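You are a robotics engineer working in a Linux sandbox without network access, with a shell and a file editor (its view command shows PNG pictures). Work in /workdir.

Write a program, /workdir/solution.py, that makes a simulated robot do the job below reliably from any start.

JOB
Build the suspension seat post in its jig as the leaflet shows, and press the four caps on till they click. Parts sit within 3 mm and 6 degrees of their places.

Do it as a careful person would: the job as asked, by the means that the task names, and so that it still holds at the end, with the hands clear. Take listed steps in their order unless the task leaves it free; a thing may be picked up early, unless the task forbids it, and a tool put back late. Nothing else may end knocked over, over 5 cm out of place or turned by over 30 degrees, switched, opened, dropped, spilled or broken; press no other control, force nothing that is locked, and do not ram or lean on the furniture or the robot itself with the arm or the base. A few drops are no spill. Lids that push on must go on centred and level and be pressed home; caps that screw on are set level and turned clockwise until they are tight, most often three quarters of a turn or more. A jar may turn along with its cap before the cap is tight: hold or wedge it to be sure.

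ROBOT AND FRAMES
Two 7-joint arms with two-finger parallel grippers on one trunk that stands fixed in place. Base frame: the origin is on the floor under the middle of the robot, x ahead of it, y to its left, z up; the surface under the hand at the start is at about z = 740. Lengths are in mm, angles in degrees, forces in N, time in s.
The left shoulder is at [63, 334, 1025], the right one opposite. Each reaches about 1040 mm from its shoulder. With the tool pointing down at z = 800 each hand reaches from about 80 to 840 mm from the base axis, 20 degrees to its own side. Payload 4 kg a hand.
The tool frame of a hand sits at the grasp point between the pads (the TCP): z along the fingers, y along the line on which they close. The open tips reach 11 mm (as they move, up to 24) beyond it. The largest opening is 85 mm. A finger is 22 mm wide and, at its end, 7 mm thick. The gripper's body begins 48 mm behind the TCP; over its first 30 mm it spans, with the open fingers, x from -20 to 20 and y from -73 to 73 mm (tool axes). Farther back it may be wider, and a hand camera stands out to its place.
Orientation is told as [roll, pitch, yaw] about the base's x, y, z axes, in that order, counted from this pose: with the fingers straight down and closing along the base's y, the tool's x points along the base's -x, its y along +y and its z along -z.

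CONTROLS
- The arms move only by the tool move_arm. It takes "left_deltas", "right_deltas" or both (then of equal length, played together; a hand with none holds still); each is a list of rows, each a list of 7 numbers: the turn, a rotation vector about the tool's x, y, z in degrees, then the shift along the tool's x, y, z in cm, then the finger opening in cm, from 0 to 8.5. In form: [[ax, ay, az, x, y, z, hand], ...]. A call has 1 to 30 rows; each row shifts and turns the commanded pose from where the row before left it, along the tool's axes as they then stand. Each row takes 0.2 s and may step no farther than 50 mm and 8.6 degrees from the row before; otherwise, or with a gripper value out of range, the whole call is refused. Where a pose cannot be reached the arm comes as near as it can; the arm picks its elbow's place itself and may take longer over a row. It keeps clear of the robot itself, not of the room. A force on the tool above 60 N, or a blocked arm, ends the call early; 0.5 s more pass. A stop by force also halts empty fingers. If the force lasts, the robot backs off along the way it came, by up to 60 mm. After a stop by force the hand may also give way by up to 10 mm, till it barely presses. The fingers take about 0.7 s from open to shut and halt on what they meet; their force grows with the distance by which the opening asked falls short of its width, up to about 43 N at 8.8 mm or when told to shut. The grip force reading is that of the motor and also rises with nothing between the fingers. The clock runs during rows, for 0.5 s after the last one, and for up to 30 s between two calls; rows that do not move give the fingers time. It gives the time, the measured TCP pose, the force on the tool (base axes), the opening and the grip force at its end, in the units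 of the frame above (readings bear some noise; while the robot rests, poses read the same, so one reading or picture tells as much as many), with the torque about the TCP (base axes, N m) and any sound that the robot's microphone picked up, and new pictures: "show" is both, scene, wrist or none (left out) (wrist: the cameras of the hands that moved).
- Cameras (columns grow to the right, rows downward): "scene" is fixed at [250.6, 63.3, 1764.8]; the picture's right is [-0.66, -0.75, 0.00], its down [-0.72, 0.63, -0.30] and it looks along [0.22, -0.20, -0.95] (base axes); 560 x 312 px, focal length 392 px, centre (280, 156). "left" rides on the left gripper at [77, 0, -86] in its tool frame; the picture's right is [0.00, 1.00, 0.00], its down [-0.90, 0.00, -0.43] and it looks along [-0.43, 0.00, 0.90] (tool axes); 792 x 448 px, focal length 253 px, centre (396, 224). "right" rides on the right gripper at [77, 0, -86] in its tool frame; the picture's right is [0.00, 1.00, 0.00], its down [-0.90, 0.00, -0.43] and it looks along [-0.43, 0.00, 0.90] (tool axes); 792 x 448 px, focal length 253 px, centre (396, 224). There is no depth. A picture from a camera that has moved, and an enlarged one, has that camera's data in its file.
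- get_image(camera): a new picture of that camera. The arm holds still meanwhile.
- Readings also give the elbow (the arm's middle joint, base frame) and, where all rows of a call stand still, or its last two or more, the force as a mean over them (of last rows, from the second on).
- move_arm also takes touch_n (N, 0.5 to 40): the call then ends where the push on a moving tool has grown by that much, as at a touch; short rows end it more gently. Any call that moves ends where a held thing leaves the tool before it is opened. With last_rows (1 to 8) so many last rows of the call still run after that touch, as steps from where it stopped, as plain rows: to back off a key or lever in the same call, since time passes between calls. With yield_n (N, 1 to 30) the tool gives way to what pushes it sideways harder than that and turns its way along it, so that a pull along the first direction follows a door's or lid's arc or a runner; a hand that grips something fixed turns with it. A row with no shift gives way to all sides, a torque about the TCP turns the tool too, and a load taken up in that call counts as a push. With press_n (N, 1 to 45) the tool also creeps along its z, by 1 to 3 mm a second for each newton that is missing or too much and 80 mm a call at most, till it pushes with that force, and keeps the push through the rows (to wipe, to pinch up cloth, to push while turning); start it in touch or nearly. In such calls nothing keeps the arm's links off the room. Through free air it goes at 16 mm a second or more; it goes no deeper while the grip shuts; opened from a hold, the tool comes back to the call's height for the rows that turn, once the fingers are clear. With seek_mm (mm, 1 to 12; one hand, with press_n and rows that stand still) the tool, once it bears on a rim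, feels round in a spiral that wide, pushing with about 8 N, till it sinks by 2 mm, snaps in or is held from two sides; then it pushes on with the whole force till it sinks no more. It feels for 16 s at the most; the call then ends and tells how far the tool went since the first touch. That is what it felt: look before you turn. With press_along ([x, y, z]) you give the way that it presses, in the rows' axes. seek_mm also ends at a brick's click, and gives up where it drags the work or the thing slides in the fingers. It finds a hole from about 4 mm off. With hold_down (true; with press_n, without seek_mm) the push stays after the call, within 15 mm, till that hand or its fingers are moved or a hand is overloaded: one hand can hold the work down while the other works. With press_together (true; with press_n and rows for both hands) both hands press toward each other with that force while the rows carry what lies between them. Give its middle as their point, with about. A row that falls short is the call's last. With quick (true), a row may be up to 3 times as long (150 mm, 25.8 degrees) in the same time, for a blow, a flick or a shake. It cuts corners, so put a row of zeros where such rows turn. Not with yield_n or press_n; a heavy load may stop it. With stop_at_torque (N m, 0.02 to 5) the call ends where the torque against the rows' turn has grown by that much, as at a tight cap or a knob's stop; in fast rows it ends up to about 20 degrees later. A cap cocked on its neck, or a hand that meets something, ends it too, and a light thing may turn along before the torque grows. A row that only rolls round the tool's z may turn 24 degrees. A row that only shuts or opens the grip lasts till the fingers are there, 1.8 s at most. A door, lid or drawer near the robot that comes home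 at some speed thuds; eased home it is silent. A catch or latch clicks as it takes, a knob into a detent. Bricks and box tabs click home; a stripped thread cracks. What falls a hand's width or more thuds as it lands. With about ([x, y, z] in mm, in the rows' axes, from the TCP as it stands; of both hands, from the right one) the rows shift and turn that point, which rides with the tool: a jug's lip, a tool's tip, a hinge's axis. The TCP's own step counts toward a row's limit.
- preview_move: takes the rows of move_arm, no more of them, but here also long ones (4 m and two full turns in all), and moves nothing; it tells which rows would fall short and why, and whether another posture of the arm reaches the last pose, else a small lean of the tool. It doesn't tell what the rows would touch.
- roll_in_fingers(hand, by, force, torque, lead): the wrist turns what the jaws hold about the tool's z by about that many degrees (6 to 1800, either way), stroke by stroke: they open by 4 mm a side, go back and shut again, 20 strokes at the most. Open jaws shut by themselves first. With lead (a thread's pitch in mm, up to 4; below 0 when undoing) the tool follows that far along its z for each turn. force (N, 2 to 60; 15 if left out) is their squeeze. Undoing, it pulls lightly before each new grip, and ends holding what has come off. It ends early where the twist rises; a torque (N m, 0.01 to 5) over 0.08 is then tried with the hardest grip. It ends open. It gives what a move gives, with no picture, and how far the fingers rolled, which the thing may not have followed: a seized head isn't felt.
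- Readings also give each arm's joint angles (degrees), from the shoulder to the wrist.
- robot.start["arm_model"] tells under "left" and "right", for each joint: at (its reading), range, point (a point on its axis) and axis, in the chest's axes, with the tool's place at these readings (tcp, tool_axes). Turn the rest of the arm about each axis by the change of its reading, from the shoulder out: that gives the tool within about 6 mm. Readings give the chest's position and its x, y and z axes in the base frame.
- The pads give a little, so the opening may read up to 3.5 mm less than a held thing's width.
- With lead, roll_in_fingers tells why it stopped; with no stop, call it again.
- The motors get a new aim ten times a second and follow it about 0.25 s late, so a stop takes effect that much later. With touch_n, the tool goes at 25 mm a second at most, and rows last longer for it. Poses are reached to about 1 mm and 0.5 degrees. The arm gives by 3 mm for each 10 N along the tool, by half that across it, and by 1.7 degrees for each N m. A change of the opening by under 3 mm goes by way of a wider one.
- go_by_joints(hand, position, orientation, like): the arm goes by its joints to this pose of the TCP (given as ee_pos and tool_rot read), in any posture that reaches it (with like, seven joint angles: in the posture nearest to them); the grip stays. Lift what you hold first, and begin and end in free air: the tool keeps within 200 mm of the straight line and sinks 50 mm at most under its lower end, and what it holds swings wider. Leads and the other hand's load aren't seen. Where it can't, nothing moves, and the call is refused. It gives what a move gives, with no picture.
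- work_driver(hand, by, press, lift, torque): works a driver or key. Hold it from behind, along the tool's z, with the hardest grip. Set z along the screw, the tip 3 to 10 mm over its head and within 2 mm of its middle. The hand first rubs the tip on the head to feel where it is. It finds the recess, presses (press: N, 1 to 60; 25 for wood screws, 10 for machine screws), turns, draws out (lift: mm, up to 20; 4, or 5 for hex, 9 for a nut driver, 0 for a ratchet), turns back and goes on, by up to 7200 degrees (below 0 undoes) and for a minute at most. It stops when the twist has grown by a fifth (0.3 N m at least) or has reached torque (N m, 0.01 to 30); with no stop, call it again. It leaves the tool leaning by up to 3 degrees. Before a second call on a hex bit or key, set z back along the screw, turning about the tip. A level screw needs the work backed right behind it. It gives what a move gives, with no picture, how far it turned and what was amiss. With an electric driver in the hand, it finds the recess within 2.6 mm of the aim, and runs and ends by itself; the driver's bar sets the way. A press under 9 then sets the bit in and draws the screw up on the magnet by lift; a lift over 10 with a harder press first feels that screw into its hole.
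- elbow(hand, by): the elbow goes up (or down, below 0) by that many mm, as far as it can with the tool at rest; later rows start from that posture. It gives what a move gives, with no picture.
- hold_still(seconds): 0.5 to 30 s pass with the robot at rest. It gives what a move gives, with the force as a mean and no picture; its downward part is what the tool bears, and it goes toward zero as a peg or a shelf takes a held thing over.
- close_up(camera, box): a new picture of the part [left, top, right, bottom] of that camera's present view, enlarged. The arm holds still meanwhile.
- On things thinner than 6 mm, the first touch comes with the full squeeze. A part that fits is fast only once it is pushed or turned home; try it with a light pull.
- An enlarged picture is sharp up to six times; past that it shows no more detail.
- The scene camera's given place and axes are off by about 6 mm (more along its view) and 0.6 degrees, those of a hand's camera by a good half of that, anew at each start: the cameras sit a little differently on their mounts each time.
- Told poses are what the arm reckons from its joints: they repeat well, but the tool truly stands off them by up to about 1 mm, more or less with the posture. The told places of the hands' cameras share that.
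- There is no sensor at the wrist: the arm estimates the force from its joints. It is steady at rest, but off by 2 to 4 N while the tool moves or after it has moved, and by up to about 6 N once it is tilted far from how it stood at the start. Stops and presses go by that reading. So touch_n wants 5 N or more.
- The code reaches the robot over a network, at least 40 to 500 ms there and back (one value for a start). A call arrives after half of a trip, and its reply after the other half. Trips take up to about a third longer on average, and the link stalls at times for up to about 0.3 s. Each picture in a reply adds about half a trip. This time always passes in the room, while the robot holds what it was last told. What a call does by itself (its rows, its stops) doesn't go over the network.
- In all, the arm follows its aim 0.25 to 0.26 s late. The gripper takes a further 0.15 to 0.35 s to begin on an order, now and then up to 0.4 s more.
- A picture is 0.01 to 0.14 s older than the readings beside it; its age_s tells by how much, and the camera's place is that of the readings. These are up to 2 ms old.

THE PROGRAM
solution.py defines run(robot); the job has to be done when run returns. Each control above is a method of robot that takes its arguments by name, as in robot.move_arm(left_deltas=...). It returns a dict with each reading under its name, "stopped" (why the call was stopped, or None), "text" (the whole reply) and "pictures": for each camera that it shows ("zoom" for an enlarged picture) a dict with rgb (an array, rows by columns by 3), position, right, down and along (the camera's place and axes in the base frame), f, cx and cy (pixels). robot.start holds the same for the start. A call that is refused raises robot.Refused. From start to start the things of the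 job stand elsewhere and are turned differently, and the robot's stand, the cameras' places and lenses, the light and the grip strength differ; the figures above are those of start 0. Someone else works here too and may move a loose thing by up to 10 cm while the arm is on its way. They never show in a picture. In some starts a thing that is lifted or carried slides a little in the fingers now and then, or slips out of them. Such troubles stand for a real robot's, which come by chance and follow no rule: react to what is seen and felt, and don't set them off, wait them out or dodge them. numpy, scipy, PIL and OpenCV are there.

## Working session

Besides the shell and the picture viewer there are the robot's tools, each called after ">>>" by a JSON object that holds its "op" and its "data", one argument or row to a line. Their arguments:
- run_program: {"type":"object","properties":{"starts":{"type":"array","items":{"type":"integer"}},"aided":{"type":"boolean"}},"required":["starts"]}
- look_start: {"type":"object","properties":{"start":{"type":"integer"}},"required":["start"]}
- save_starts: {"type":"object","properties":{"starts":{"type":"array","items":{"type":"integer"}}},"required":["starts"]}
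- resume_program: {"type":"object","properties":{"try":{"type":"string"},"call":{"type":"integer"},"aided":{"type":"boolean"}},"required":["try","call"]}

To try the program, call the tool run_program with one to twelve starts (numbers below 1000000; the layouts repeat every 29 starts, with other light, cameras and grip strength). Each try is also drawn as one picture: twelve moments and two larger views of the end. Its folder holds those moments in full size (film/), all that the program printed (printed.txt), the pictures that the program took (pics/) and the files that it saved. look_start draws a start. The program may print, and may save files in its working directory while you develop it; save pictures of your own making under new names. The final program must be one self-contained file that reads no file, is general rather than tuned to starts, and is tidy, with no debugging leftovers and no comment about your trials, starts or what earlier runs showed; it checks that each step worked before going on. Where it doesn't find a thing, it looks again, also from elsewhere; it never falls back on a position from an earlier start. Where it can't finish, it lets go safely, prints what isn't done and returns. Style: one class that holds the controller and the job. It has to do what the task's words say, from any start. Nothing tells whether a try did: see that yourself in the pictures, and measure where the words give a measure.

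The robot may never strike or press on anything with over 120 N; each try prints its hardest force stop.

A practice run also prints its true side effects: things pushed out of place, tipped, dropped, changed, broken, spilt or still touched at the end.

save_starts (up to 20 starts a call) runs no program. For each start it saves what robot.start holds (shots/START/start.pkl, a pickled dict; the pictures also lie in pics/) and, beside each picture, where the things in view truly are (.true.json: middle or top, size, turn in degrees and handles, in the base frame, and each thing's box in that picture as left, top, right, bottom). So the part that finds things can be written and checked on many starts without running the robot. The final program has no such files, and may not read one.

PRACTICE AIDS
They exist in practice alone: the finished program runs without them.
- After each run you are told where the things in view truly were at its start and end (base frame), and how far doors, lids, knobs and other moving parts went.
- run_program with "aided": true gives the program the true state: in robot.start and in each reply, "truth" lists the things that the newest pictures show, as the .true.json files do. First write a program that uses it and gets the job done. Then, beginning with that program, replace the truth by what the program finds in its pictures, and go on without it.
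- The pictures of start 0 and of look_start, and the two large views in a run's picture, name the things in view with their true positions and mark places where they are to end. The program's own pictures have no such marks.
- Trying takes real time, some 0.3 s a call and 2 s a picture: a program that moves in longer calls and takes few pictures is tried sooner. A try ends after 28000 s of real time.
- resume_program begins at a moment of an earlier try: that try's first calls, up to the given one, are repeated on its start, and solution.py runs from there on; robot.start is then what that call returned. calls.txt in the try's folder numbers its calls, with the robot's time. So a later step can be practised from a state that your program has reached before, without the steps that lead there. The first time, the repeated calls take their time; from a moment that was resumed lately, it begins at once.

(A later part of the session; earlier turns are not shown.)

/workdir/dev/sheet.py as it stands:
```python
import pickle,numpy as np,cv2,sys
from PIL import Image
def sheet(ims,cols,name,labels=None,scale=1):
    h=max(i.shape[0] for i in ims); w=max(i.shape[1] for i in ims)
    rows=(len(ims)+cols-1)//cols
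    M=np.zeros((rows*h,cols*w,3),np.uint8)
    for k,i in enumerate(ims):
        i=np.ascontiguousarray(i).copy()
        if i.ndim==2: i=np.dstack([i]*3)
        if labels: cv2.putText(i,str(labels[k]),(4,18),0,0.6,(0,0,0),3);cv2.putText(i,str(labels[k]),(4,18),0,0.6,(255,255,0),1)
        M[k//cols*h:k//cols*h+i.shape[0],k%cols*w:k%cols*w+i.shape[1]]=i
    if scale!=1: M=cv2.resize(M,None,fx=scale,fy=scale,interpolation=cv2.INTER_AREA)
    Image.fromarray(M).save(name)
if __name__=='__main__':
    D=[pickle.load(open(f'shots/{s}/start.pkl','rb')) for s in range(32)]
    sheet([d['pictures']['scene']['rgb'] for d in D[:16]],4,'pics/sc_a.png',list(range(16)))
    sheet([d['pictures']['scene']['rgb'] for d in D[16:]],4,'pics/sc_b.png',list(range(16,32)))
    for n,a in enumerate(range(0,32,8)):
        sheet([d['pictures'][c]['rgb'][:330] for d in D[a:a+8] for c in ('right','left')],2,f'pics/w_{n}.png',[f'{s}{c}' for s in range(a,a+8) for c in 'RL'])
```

>>> {"op": "run_program", "data": {
  "starts": [4],
  "aided": true
}}

```text
start 4: the program ran to its end; ended at 44 s after 46 calls; force stops 0; side effects: none; picture: runs/006_start4/film.png
truly, at the start (base frame, mm): pivot pin middle [234.0, 153.0, 745.0], turned -145.0 degrees; red link middle [435.0, -225.0, 763.0], turned -90.0 degrees; pivot pin middle [495.0, -150.0, 777.0], turned -49.0 degrees; red link middle [480.0, -225.0, 763.0], turned -90.0 degrees; pivot pin middle [622.0, -192.0, 765.0], turned 95.0 degrees; red link middle [525.0, -225.0, 763.0], turned -90.0 degrees; pivot pin middle [318.0, -265.0, 777.0], turned -35.0 degrees; red link middle [570.0, -225.0, 763.0], turned -90.0 degrees; seat post middle [530.0, 125.0, 773.0], turned -90.0 degrees; saddle cradle middle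 [530.0, -90.0, 773.0], turned 90.0 degrees; rubber damper middle [501.0, 375.0, 758.0], turned -51.0 degrees; pin cap middle [302.0, 410.0, 749.0], turned 19.0 degrees; pin cap middle [296.0, 280.0, 758.0], turned -153.0 degrees; pin cap middle [446.0, 377.0, 746.0], turned 130.0 degrees; pin cap middle [435.0, 317.0, 758.0], turned -7.0 degrees; post jig middle [380.0, 68.0, 768.0], turned -90.0 degrees
truly, at the end (base frame, mm): pivot pin middle [234.0, 153.0, 745.0], turned -145.0 degrees; red link middle [435.0, -225.0, 763.0], turned -90.0 degrees; pivot pin middle [495.0, -150.0, 777.0], turned -49.0 degrees; red link middle [480.0, -225.0, 763.0], turned -90.0 degrees; pivot pin middle [622.0, -192.0, 765.0], turned 95.0 degrees; red link middle [525.0, -225.0, 763.0], turned -90.0 degrees; pivot pin middle [318.0, -265.0, 777.0], turned -35.0 degrees; red link middle [570.0, -225.0, 763.0], turned -90.0 degrees; seat post middle [530.0, 125.0, 773.0], turned -90.0 degrees; saddle cradle middle [530.0, -90.0, 773.0], turned 90.0 degrees; rubber damper middle [501.0, 375.0, 758.0], turned -51.0 degrees; pin cap middle [302.0, 410.0, 749.0], turned 19.0 degrees; pin cap middle [296.0, 280.0, 758.0], turned -153.0 degrees; pin cap middle [446.0, 377.0, 746.0], turned 130.0 degrees; pin cap middle [435.0, 317.0, 758.0], turned -7.0 degrees; post jig middle [380.0, 68.0, 768.0], turned -90.0 degrees
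t 5.5 want [397. -30. 840.] got [396.4, -29.0, 839.7] [0.0, -0.2, -0.1] F [0.8, -0.1, -0.1] w 85.3 0.1 stop None
right t 7.4 want [417. 195. 854.] got [415.3, 195.0, 852.4] [-0.3, 0.1, -0.1] F [-0.1, 0.5, -0.4] w 85.3 0.0 stop None
right t 9.3 want [607.  20. 850.] got [606.6, 19.9, 849.2] [0.2, 0.2, 0.0] F [-0.1, -0.6, 0.0] w 85.3 0.1 stop None
right t 10.7 want [507.  20. 850.] got [506.4, 19.5, 849.5] [0.0, -0.1, 0.0] F [0.6, -0.2, 0.1] w 85.3 0.1 stop None
right t 12.2 want [607. -90. 850.] got [607.0, -89.8, 848.9] [0.2, 0.2, 0.0] F [0.2, 0.5, 0.7] w 85.3 0.1 stop None
right t 13.6 want [507. -90. 850.] got [506.5, -90.0, 848.9] [0.0, -0.1, -0.1] F [-0.5, -0.5, 0.6] w 85.3 0.1 stop None
right t 15.1 want [ 557. -225.  840.] got [556.7, -224.7, 839.2] [0.2, 0.1, 0.0] F [0.0, 0.0, 0.1] w 85.3 0.1 stop None
right t 16.4 want [ 457. -225.  840.] got [456.8, -225.3, 839.6] [-0.1, -0.2, -0.1] F [1.2, -0.3, -0.1] w 85.3 0.2 stop None
right t 17.4 want [ 472. -150.  851.] got [471.9, -149.2, 850.4] [-0.2, 0.1, -0.1] F [0.2, -0.8, -0.7] w 85.3 0.1 stop None
right t 18.7 want [ 572. -150.  851.] got [571.4, -149.6, 850.1] [0.0, 0.3, 0.0] F [1.7, 1.4, -0.4] w 85.3 0.1 stop None
right t 20.4 want [ 407. -150.  834.] got [406.5, -150.7, 833.8] [0.0, -0.2, 0.0] F [1.4, 0.1, 0.4] w 85.3 0.1 stop None
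right t 22.0 want [ 420 -300 1000] got [420.4, -299.8, 1000.0] [0.2, -0.1, 0.0] F [-0.1, -1.4, -1.0] w 85.3 0.1 stop None
left t 24.1 want [311. 153. 809.] got [310.3, 153.0, 808.6] [0.1, -0.1, -0.1] F [-0.1, 1.1, 1.2] w 85.3 0.1 stop None
left t 26.0 want [288.4  98.6 809. ] got [287.9, 98.4, 807.9] [0.2, 0.0, -45.0] F [-0.5, 0.8, 0.5] w 85.3 0.1 stop None
left t 27.9 want [313. 280. 802.] got [312.8, 281.4, 801.2] [-0.3, 0.1, -0.2] F [-1.4, 1.0, 0.8] w 85.3 0.0 stop None
left t 29.9 want [319. 410. 793.] got [319.7, 409.5, 793.1] [0.2, 0.0, 0.0] F [-0.2, 1.5, 0.8] w 85.3 0.1 stop None
left t 33.1 want [300.5 412.6 793. ] got [300.4, 412.8, 792.8] [-0.1, 0.0, -59.8] F [-1.0, 2.1, 0.1] w 85.3 0.0 stop None
left t 35.4 want [498. 375. 822.] got [497.6, 375.7, 821.5] [0.1, 0.3, 0.3] F [-1.3, 2.7, -0.6] w 85.3 0.1 stop None
left t 38.5 want [499.5 377.6 822. ] got [497.8, 378.5, 821.8] [-0.1, 0.1, -55.8] F [-0.5, 2.7, -0.9] w 85.3 0.0 stop None
left t 40.9 want [527. 220. 839.] got [536.7, 222.8, 838.4] [0.1, 0.2, 4.2] F [-1.8, 1.7, 0.8] w 85.3 0.1 stop None
left t 43.9 want [527. 220. 839.] got [536.5, 223.0, 838.1] [0.0, 0.1, 4.1] F [-1.8, 2.0, 0.4] w 0.0 24.6 stop None
```

```bash
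cd /workdir; python3 - <<'E'
import sys; sys.path.insert(0,'dev')
from sheet import *
P=pickle.load(open('runs/006_start4/shots.pkl','rb'))
K=list(P); print(K)
sheet([P[k]['rgb'] for k in K[:6]],2,'pics/a.png',K[:6])
sheet([P[k]['rgb'] for k in K[6:12]],2,'pics/b.png',K[6:12])
sheet([P[k]['rgb'] for k in K[12:]],2,'pics/c.png',K[12:])
E
grep -n "want" runs/006_start4/printed.txt | tail -5
```

```text
['jig', 'jigc', 'rest', 'posthead', 'posthead2', 'cradle', 'cradle2', 'link', 'link2', 'pin', 'pin2', 'sq', 'pinlie', 'pinlie2', 'cap', 'caplie', 'caplie2', 'damper', 'damper2', 'postend', 'open', 'shut']
20:left t 33.1 want [300.5 412.6 793. ] got [300.4, 412.8, 792.8] [-0.1, 0.0, -59.8] F [-1.0, 2.1, 0.1] w 85.3 0.0 stop None
21:left t 35.4 want [498. 375. 822.] got [497.6, 375.7, 821.5] [0.1, 0.3, 0.3] F [-1.3, 2.7, -0.6] w 85.3 0.1 stop None
22:left t 38.5 want [499.5 377.6 822. ] got [497.8, 378.5, 821.8] [-0.1, 0.1, -55.8] F [-0.5, 2.7, -0.9] w 85.3 0.0 stop None
23:left t 40.9 want [527. 220. 839.] got [536.7, 222.8, 838.4] [0.1, 0.2, 4.2] F [-1.8, 1.7, 0.8] w 85.3 0.1 stop None
24:left t 43.9 want [527. 220. 839.] got [536.5, 223.0, 838.1] [0.0, 0.1, 4.1] F [-1.8, 2.0, 0.4] w 0.0 24.6 stop None
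```

View /workdir/pics/a.png

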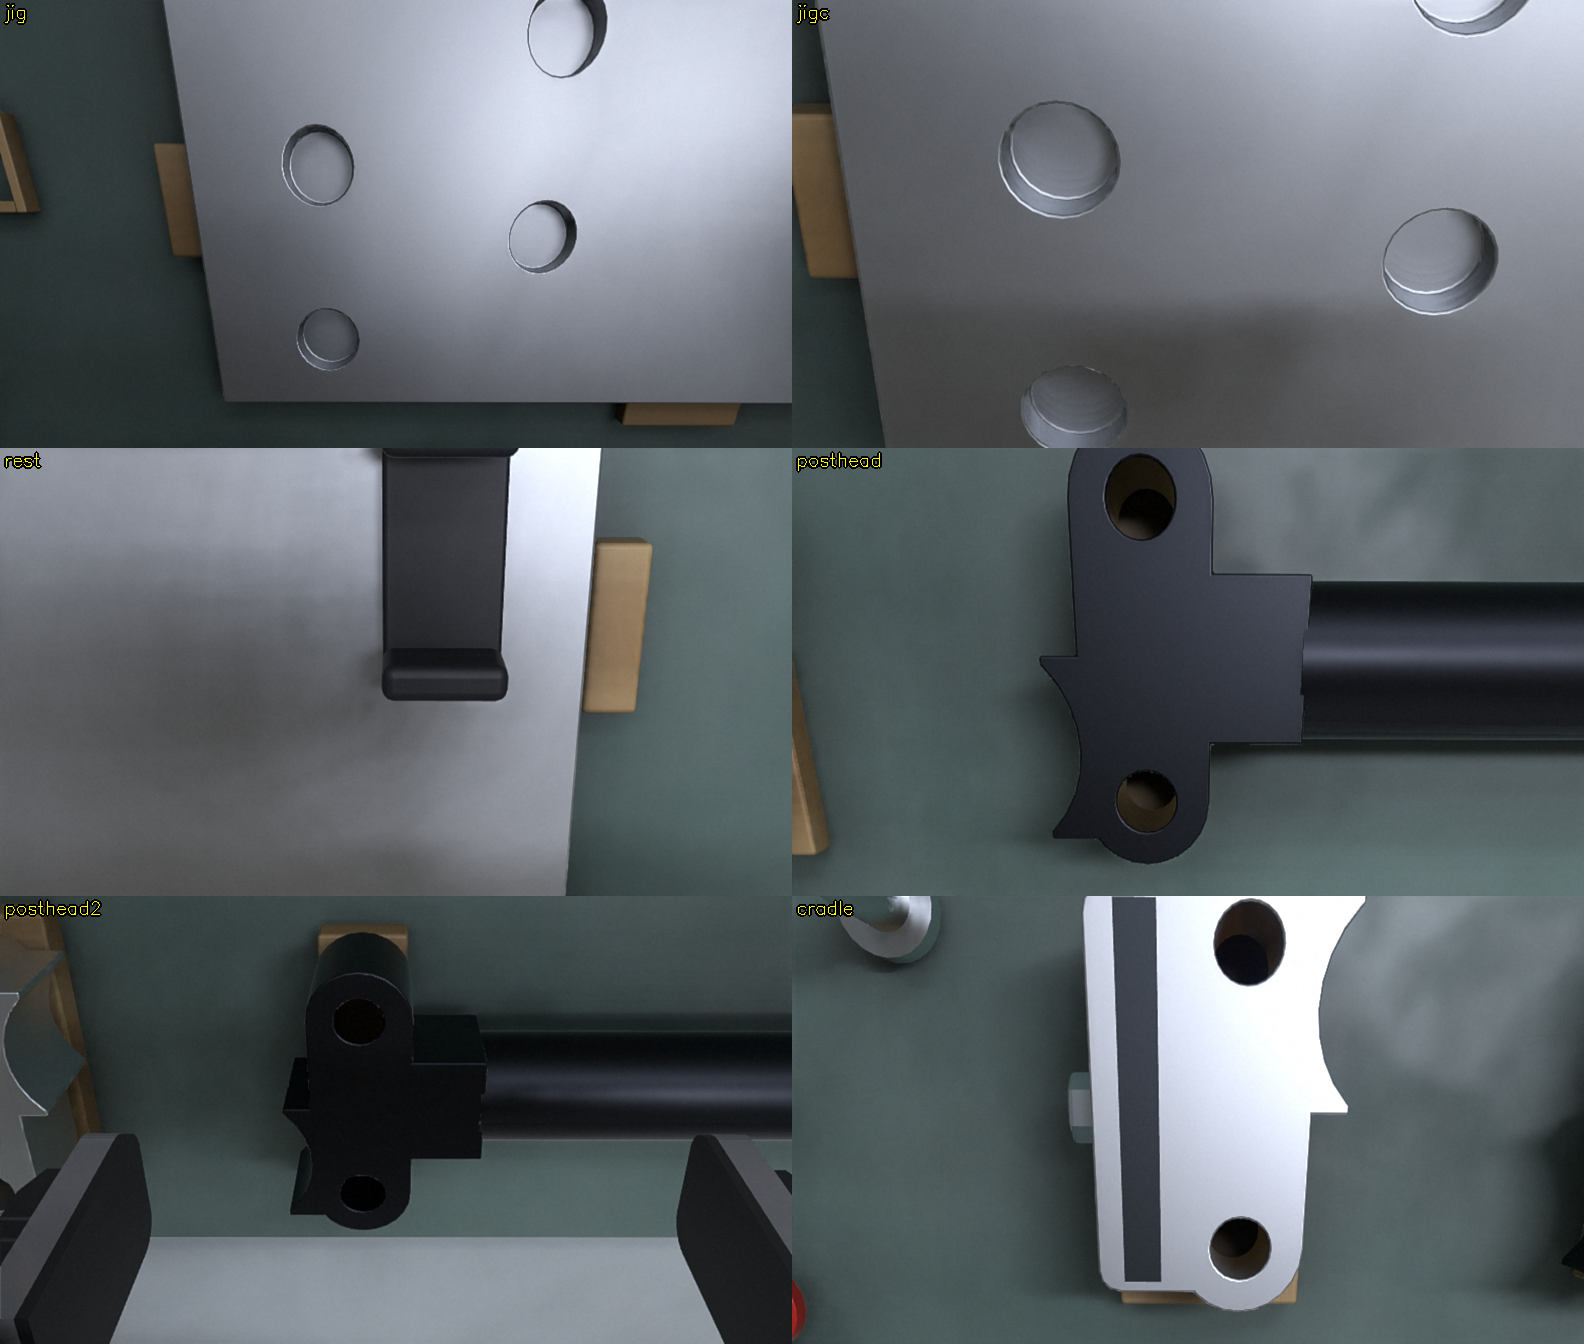

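View /workdir/pics/b.png

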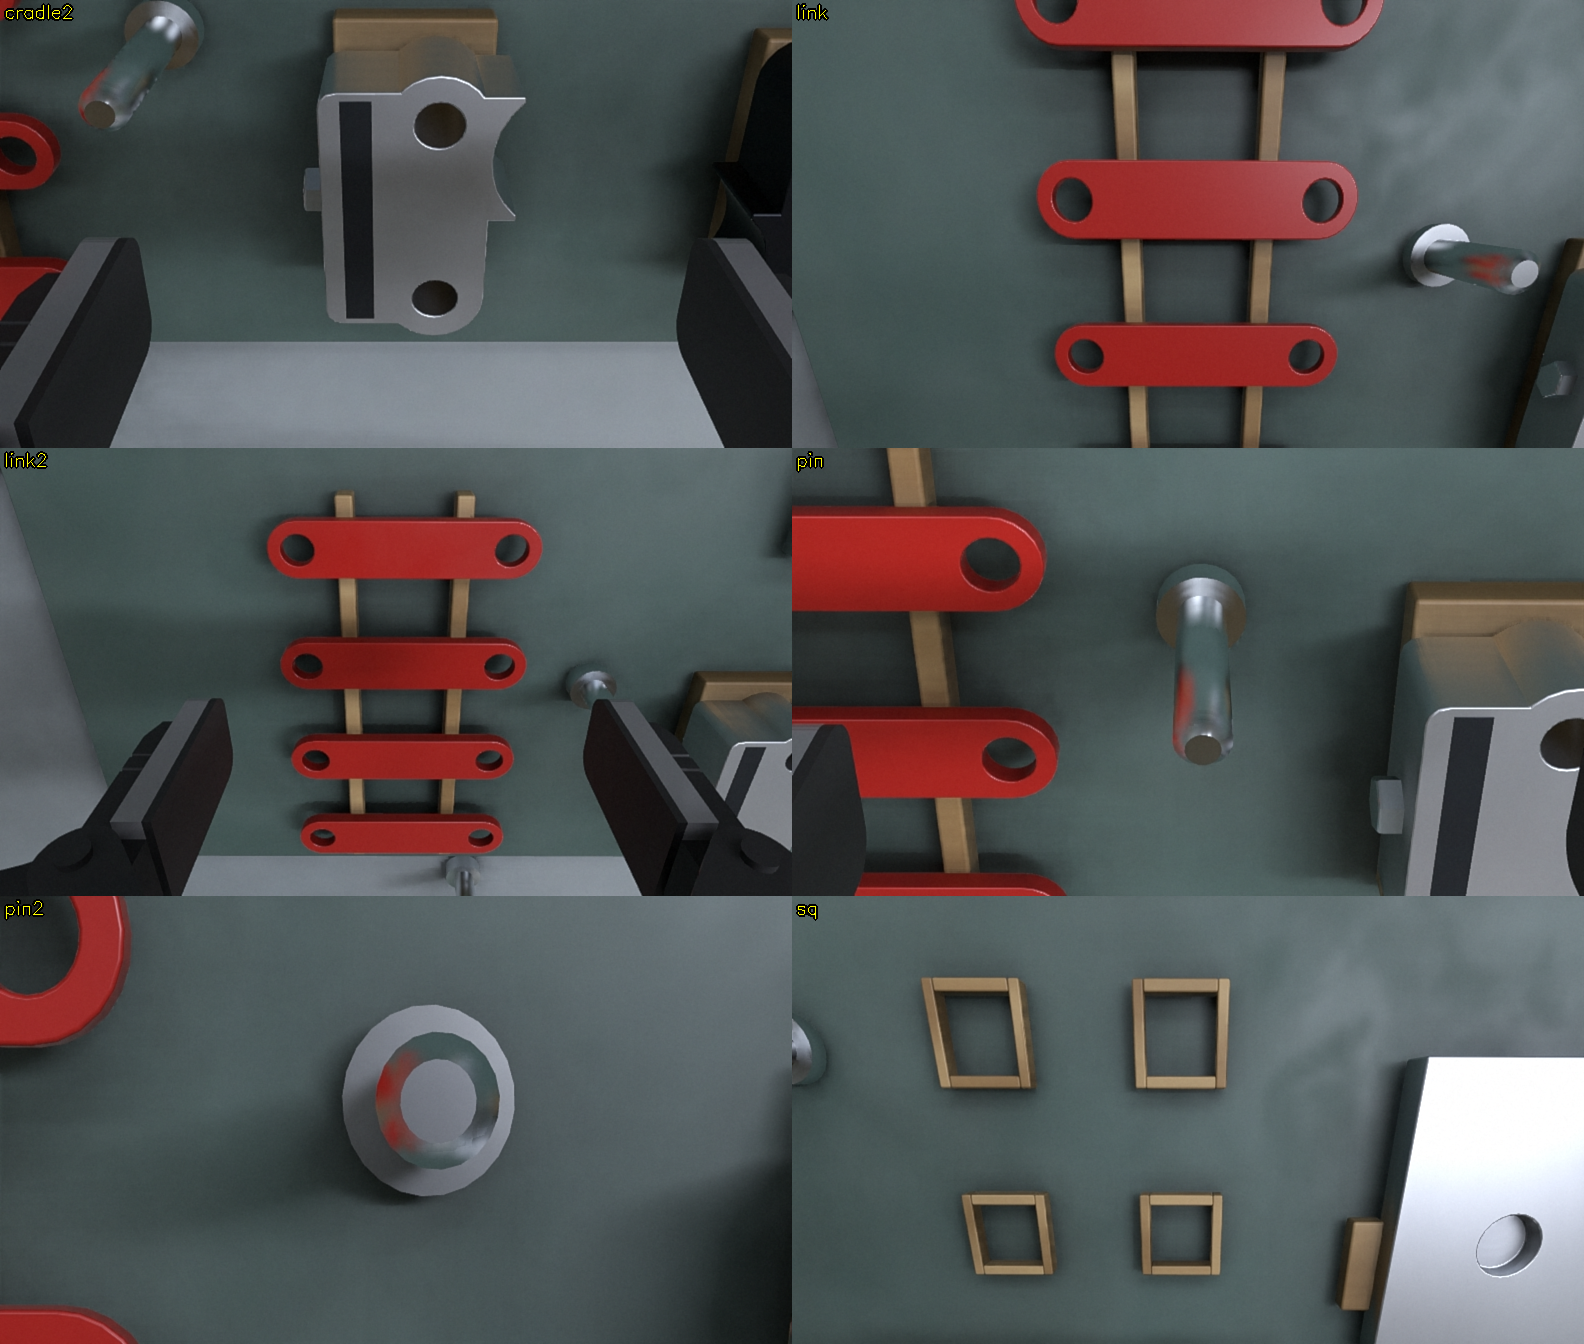

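View /workdir/pics/c.png

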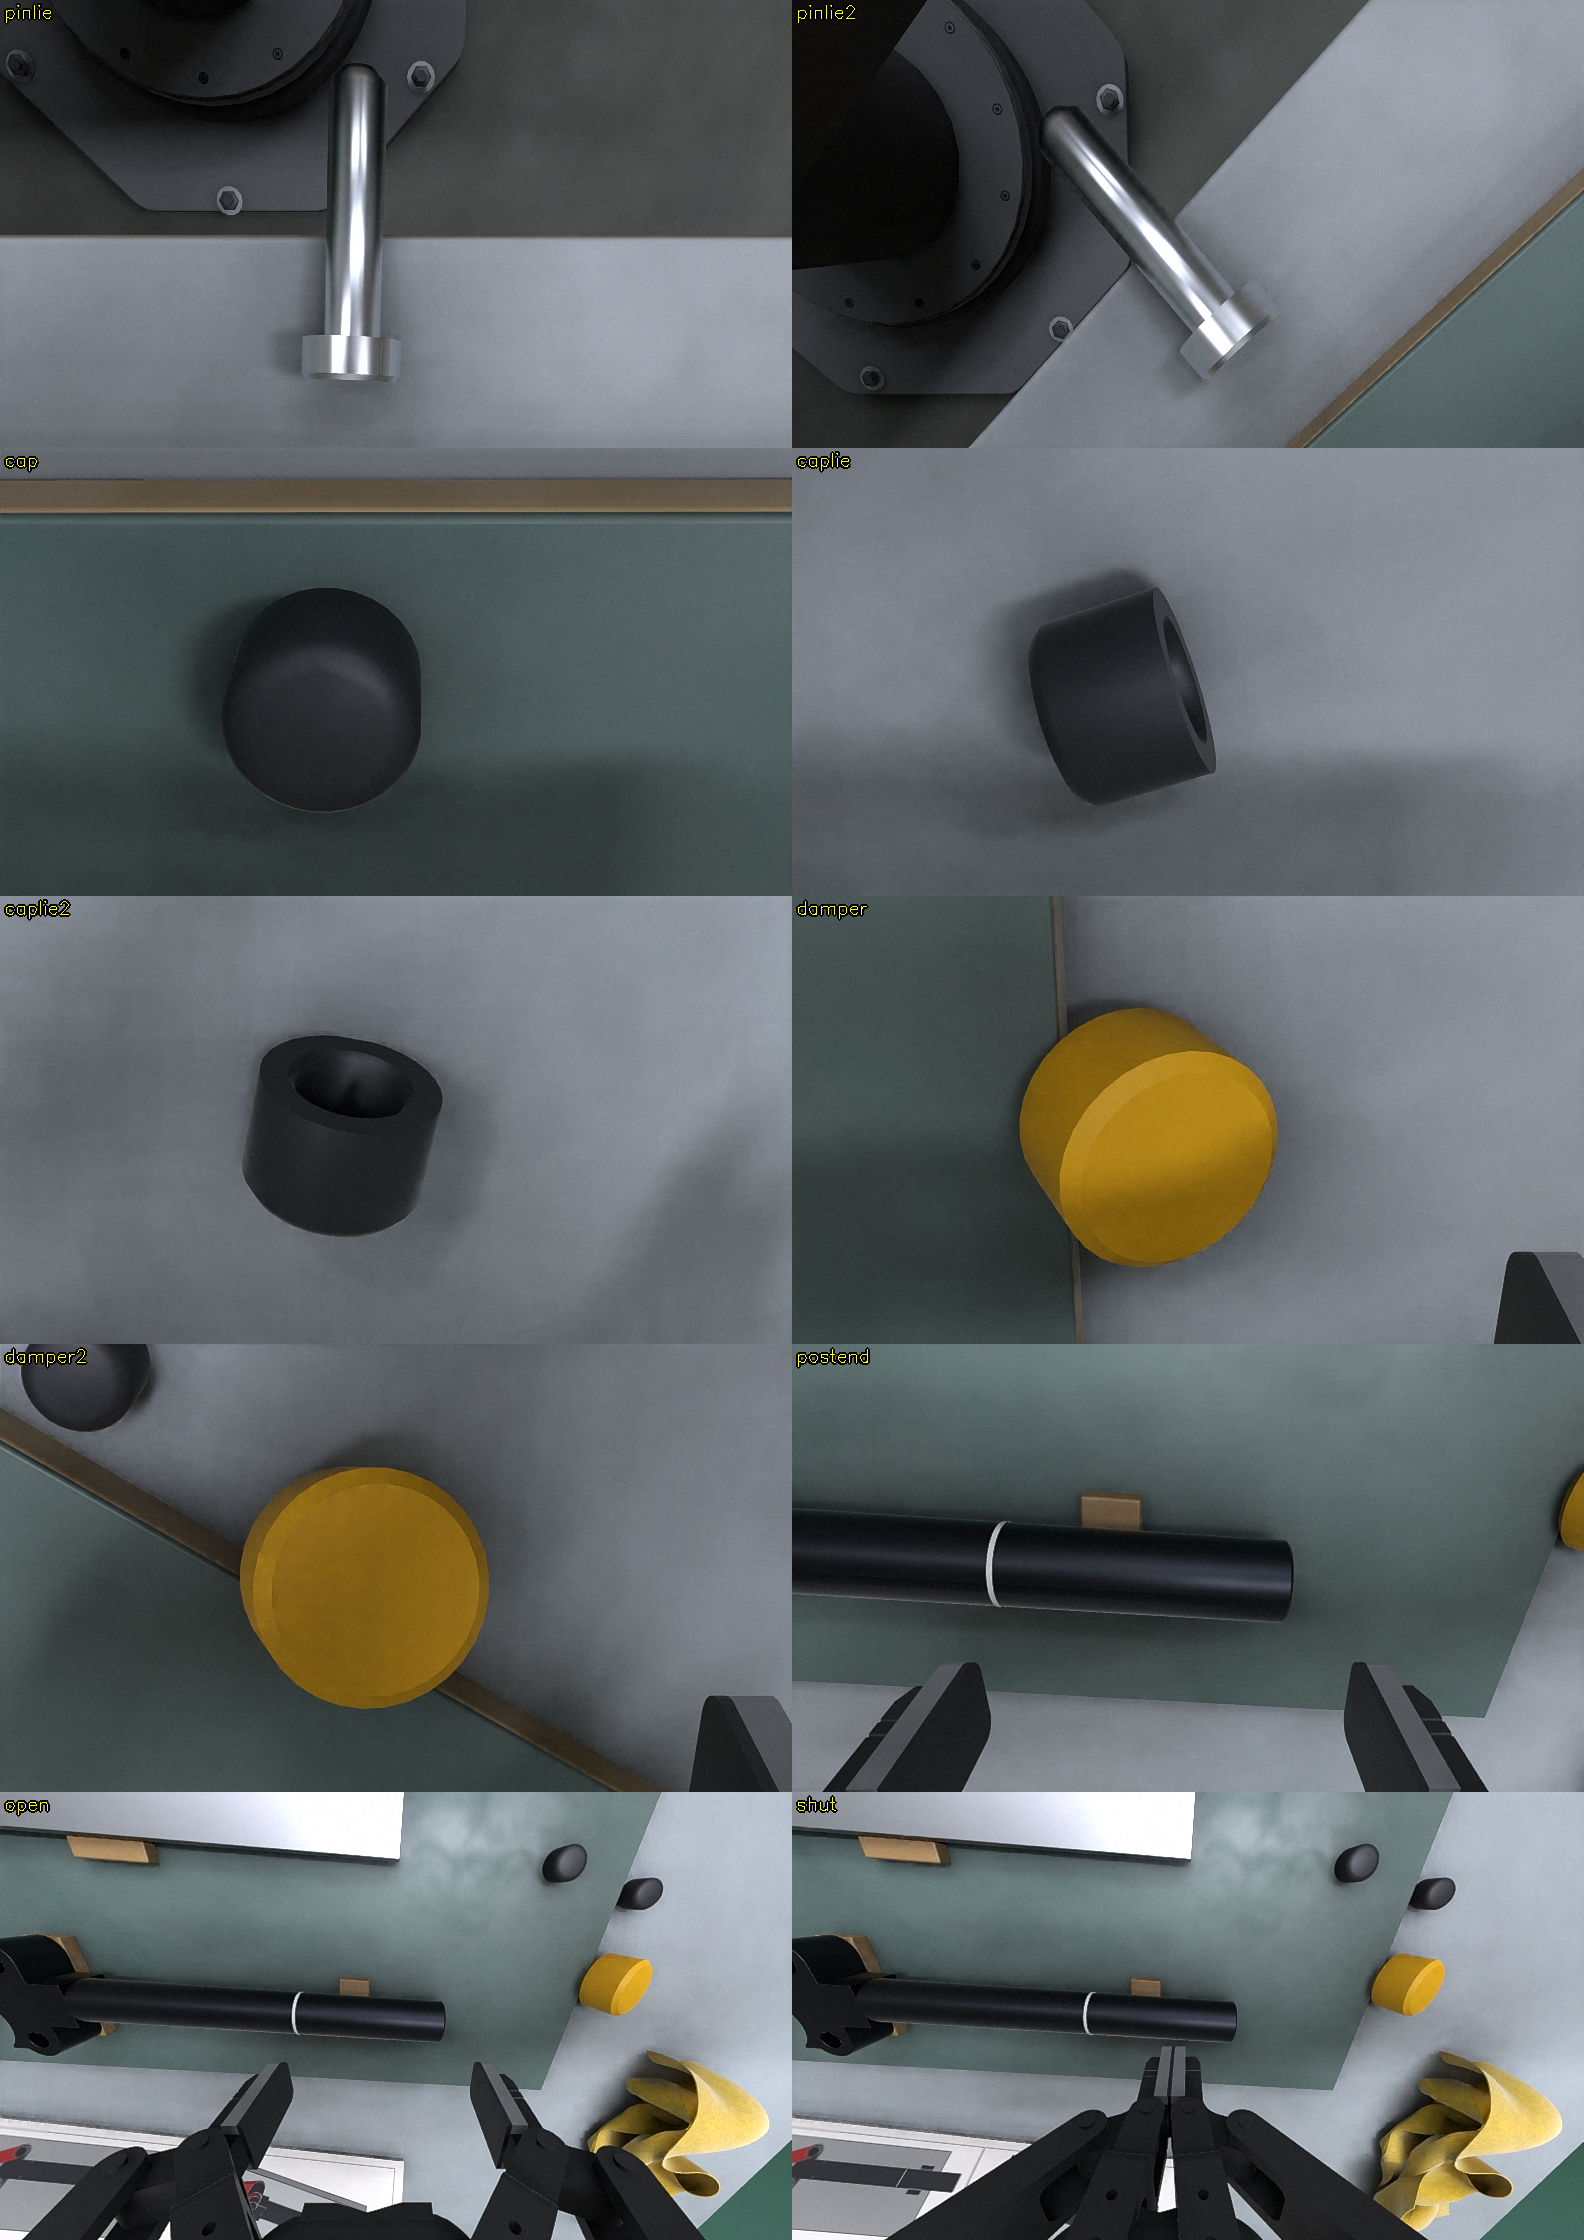

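View /workdir/pics/w_1.png

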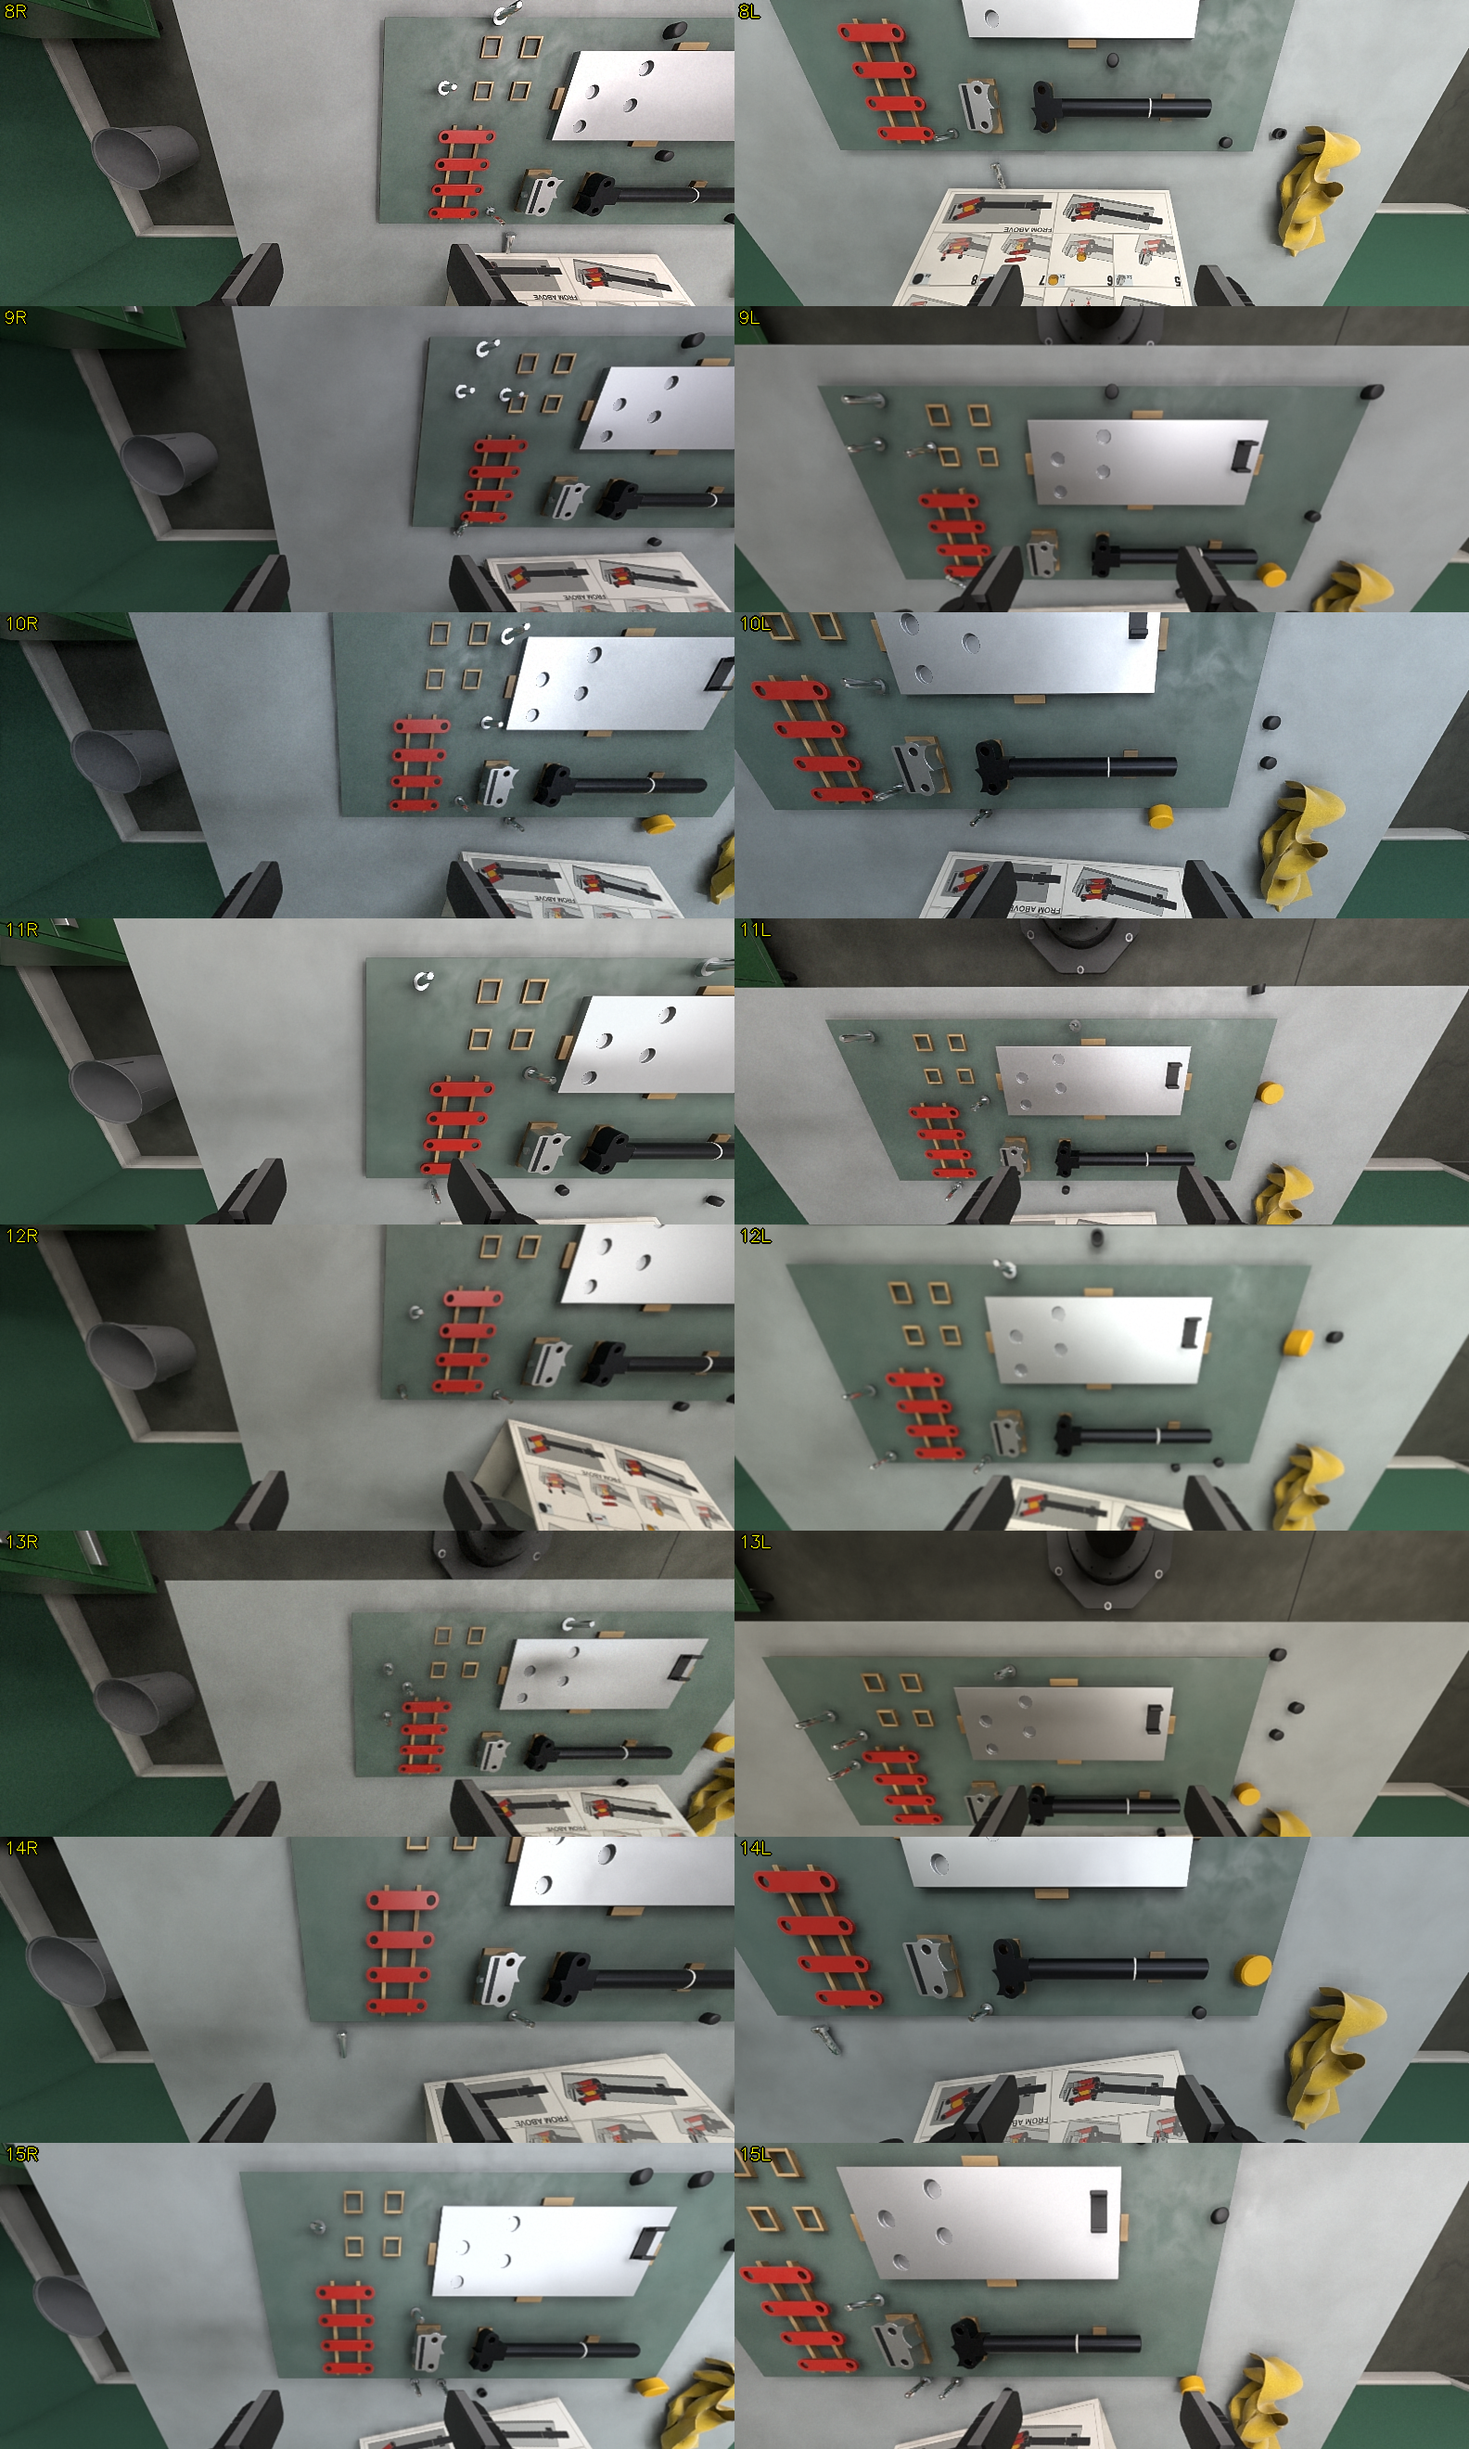

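```bash
cd /workdir; cat > dev/ortho.py <<'E'
import pickle,numpy as np,cv2
from PIL import Image
def proj(p,X):
    d=np.asarray(X,float)-p['position']; z=d@p['along']
    return np.stack([p['cx']+p['f']*(d@p['right'])/z,p['cy']+p['f']*(d@p['down'])/z],-1)
def ortho(p,c,half,s=6,grid=10,gain=1):
    hx,hy=half
    xs=c[0]+(np.arange(int(2*hx*s))+.5)/s-hx; ys=c[1]+(np.arange(int(2*hy*s))+.5)/s-hy
    G=np.stack([*np.meshgrid(xs,ys,indexing='ij'),np.full((len(xs),len(ys)),c[2])],-1)
    uv=(proj(p,G)-.5).astype(np.float32)
    im=cv2.remap(p['rgb'],uv[...,0],uv[...,1],cv2.INTER_CUBIC)
    im=(255*(im/255.)**(1/gain)).astype(np.uint8)
    if grid:
        for x in np.arange(np.ceil(xs[0]/grid)*grid,xs[-1],grid):
            r=int((x-xs[0])*s); im[r,::4]=(0,255,255); cv2.putText(im,'%d'%x,(0,r),0,.35,(255,255,0),1)
        for y in np.arange(np.ceil(ys[0]/grid)*grid,ys[-1],grid):
            r=int((y-ys[0])*s); im[::4,r]=(0,255,255); cv2.putText(im,'%d'%y,(r,10),0,.35,(255,255,0),1)
    return im
E
python3 - <<'E'
import sys; sys.path.insert(0,'dev')
from sheet import *; from ortho import *
P=pickle.load(open('runs/006_start4/shots.pkl','rb'))
ims=[ortho(P['jig'],(385,-30,768),(65,70)),ortho(P['link2'],(500,-225,766),(85,60),4.5),ortho(P['posthead2'],(530,30,786),(50,50),8,gain=2),ortho(P['cradle2'],(530,-90,786),(50,50),8)]
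sheet(ims,2,'pics/a.png')
E
```

```text
(no output)
```

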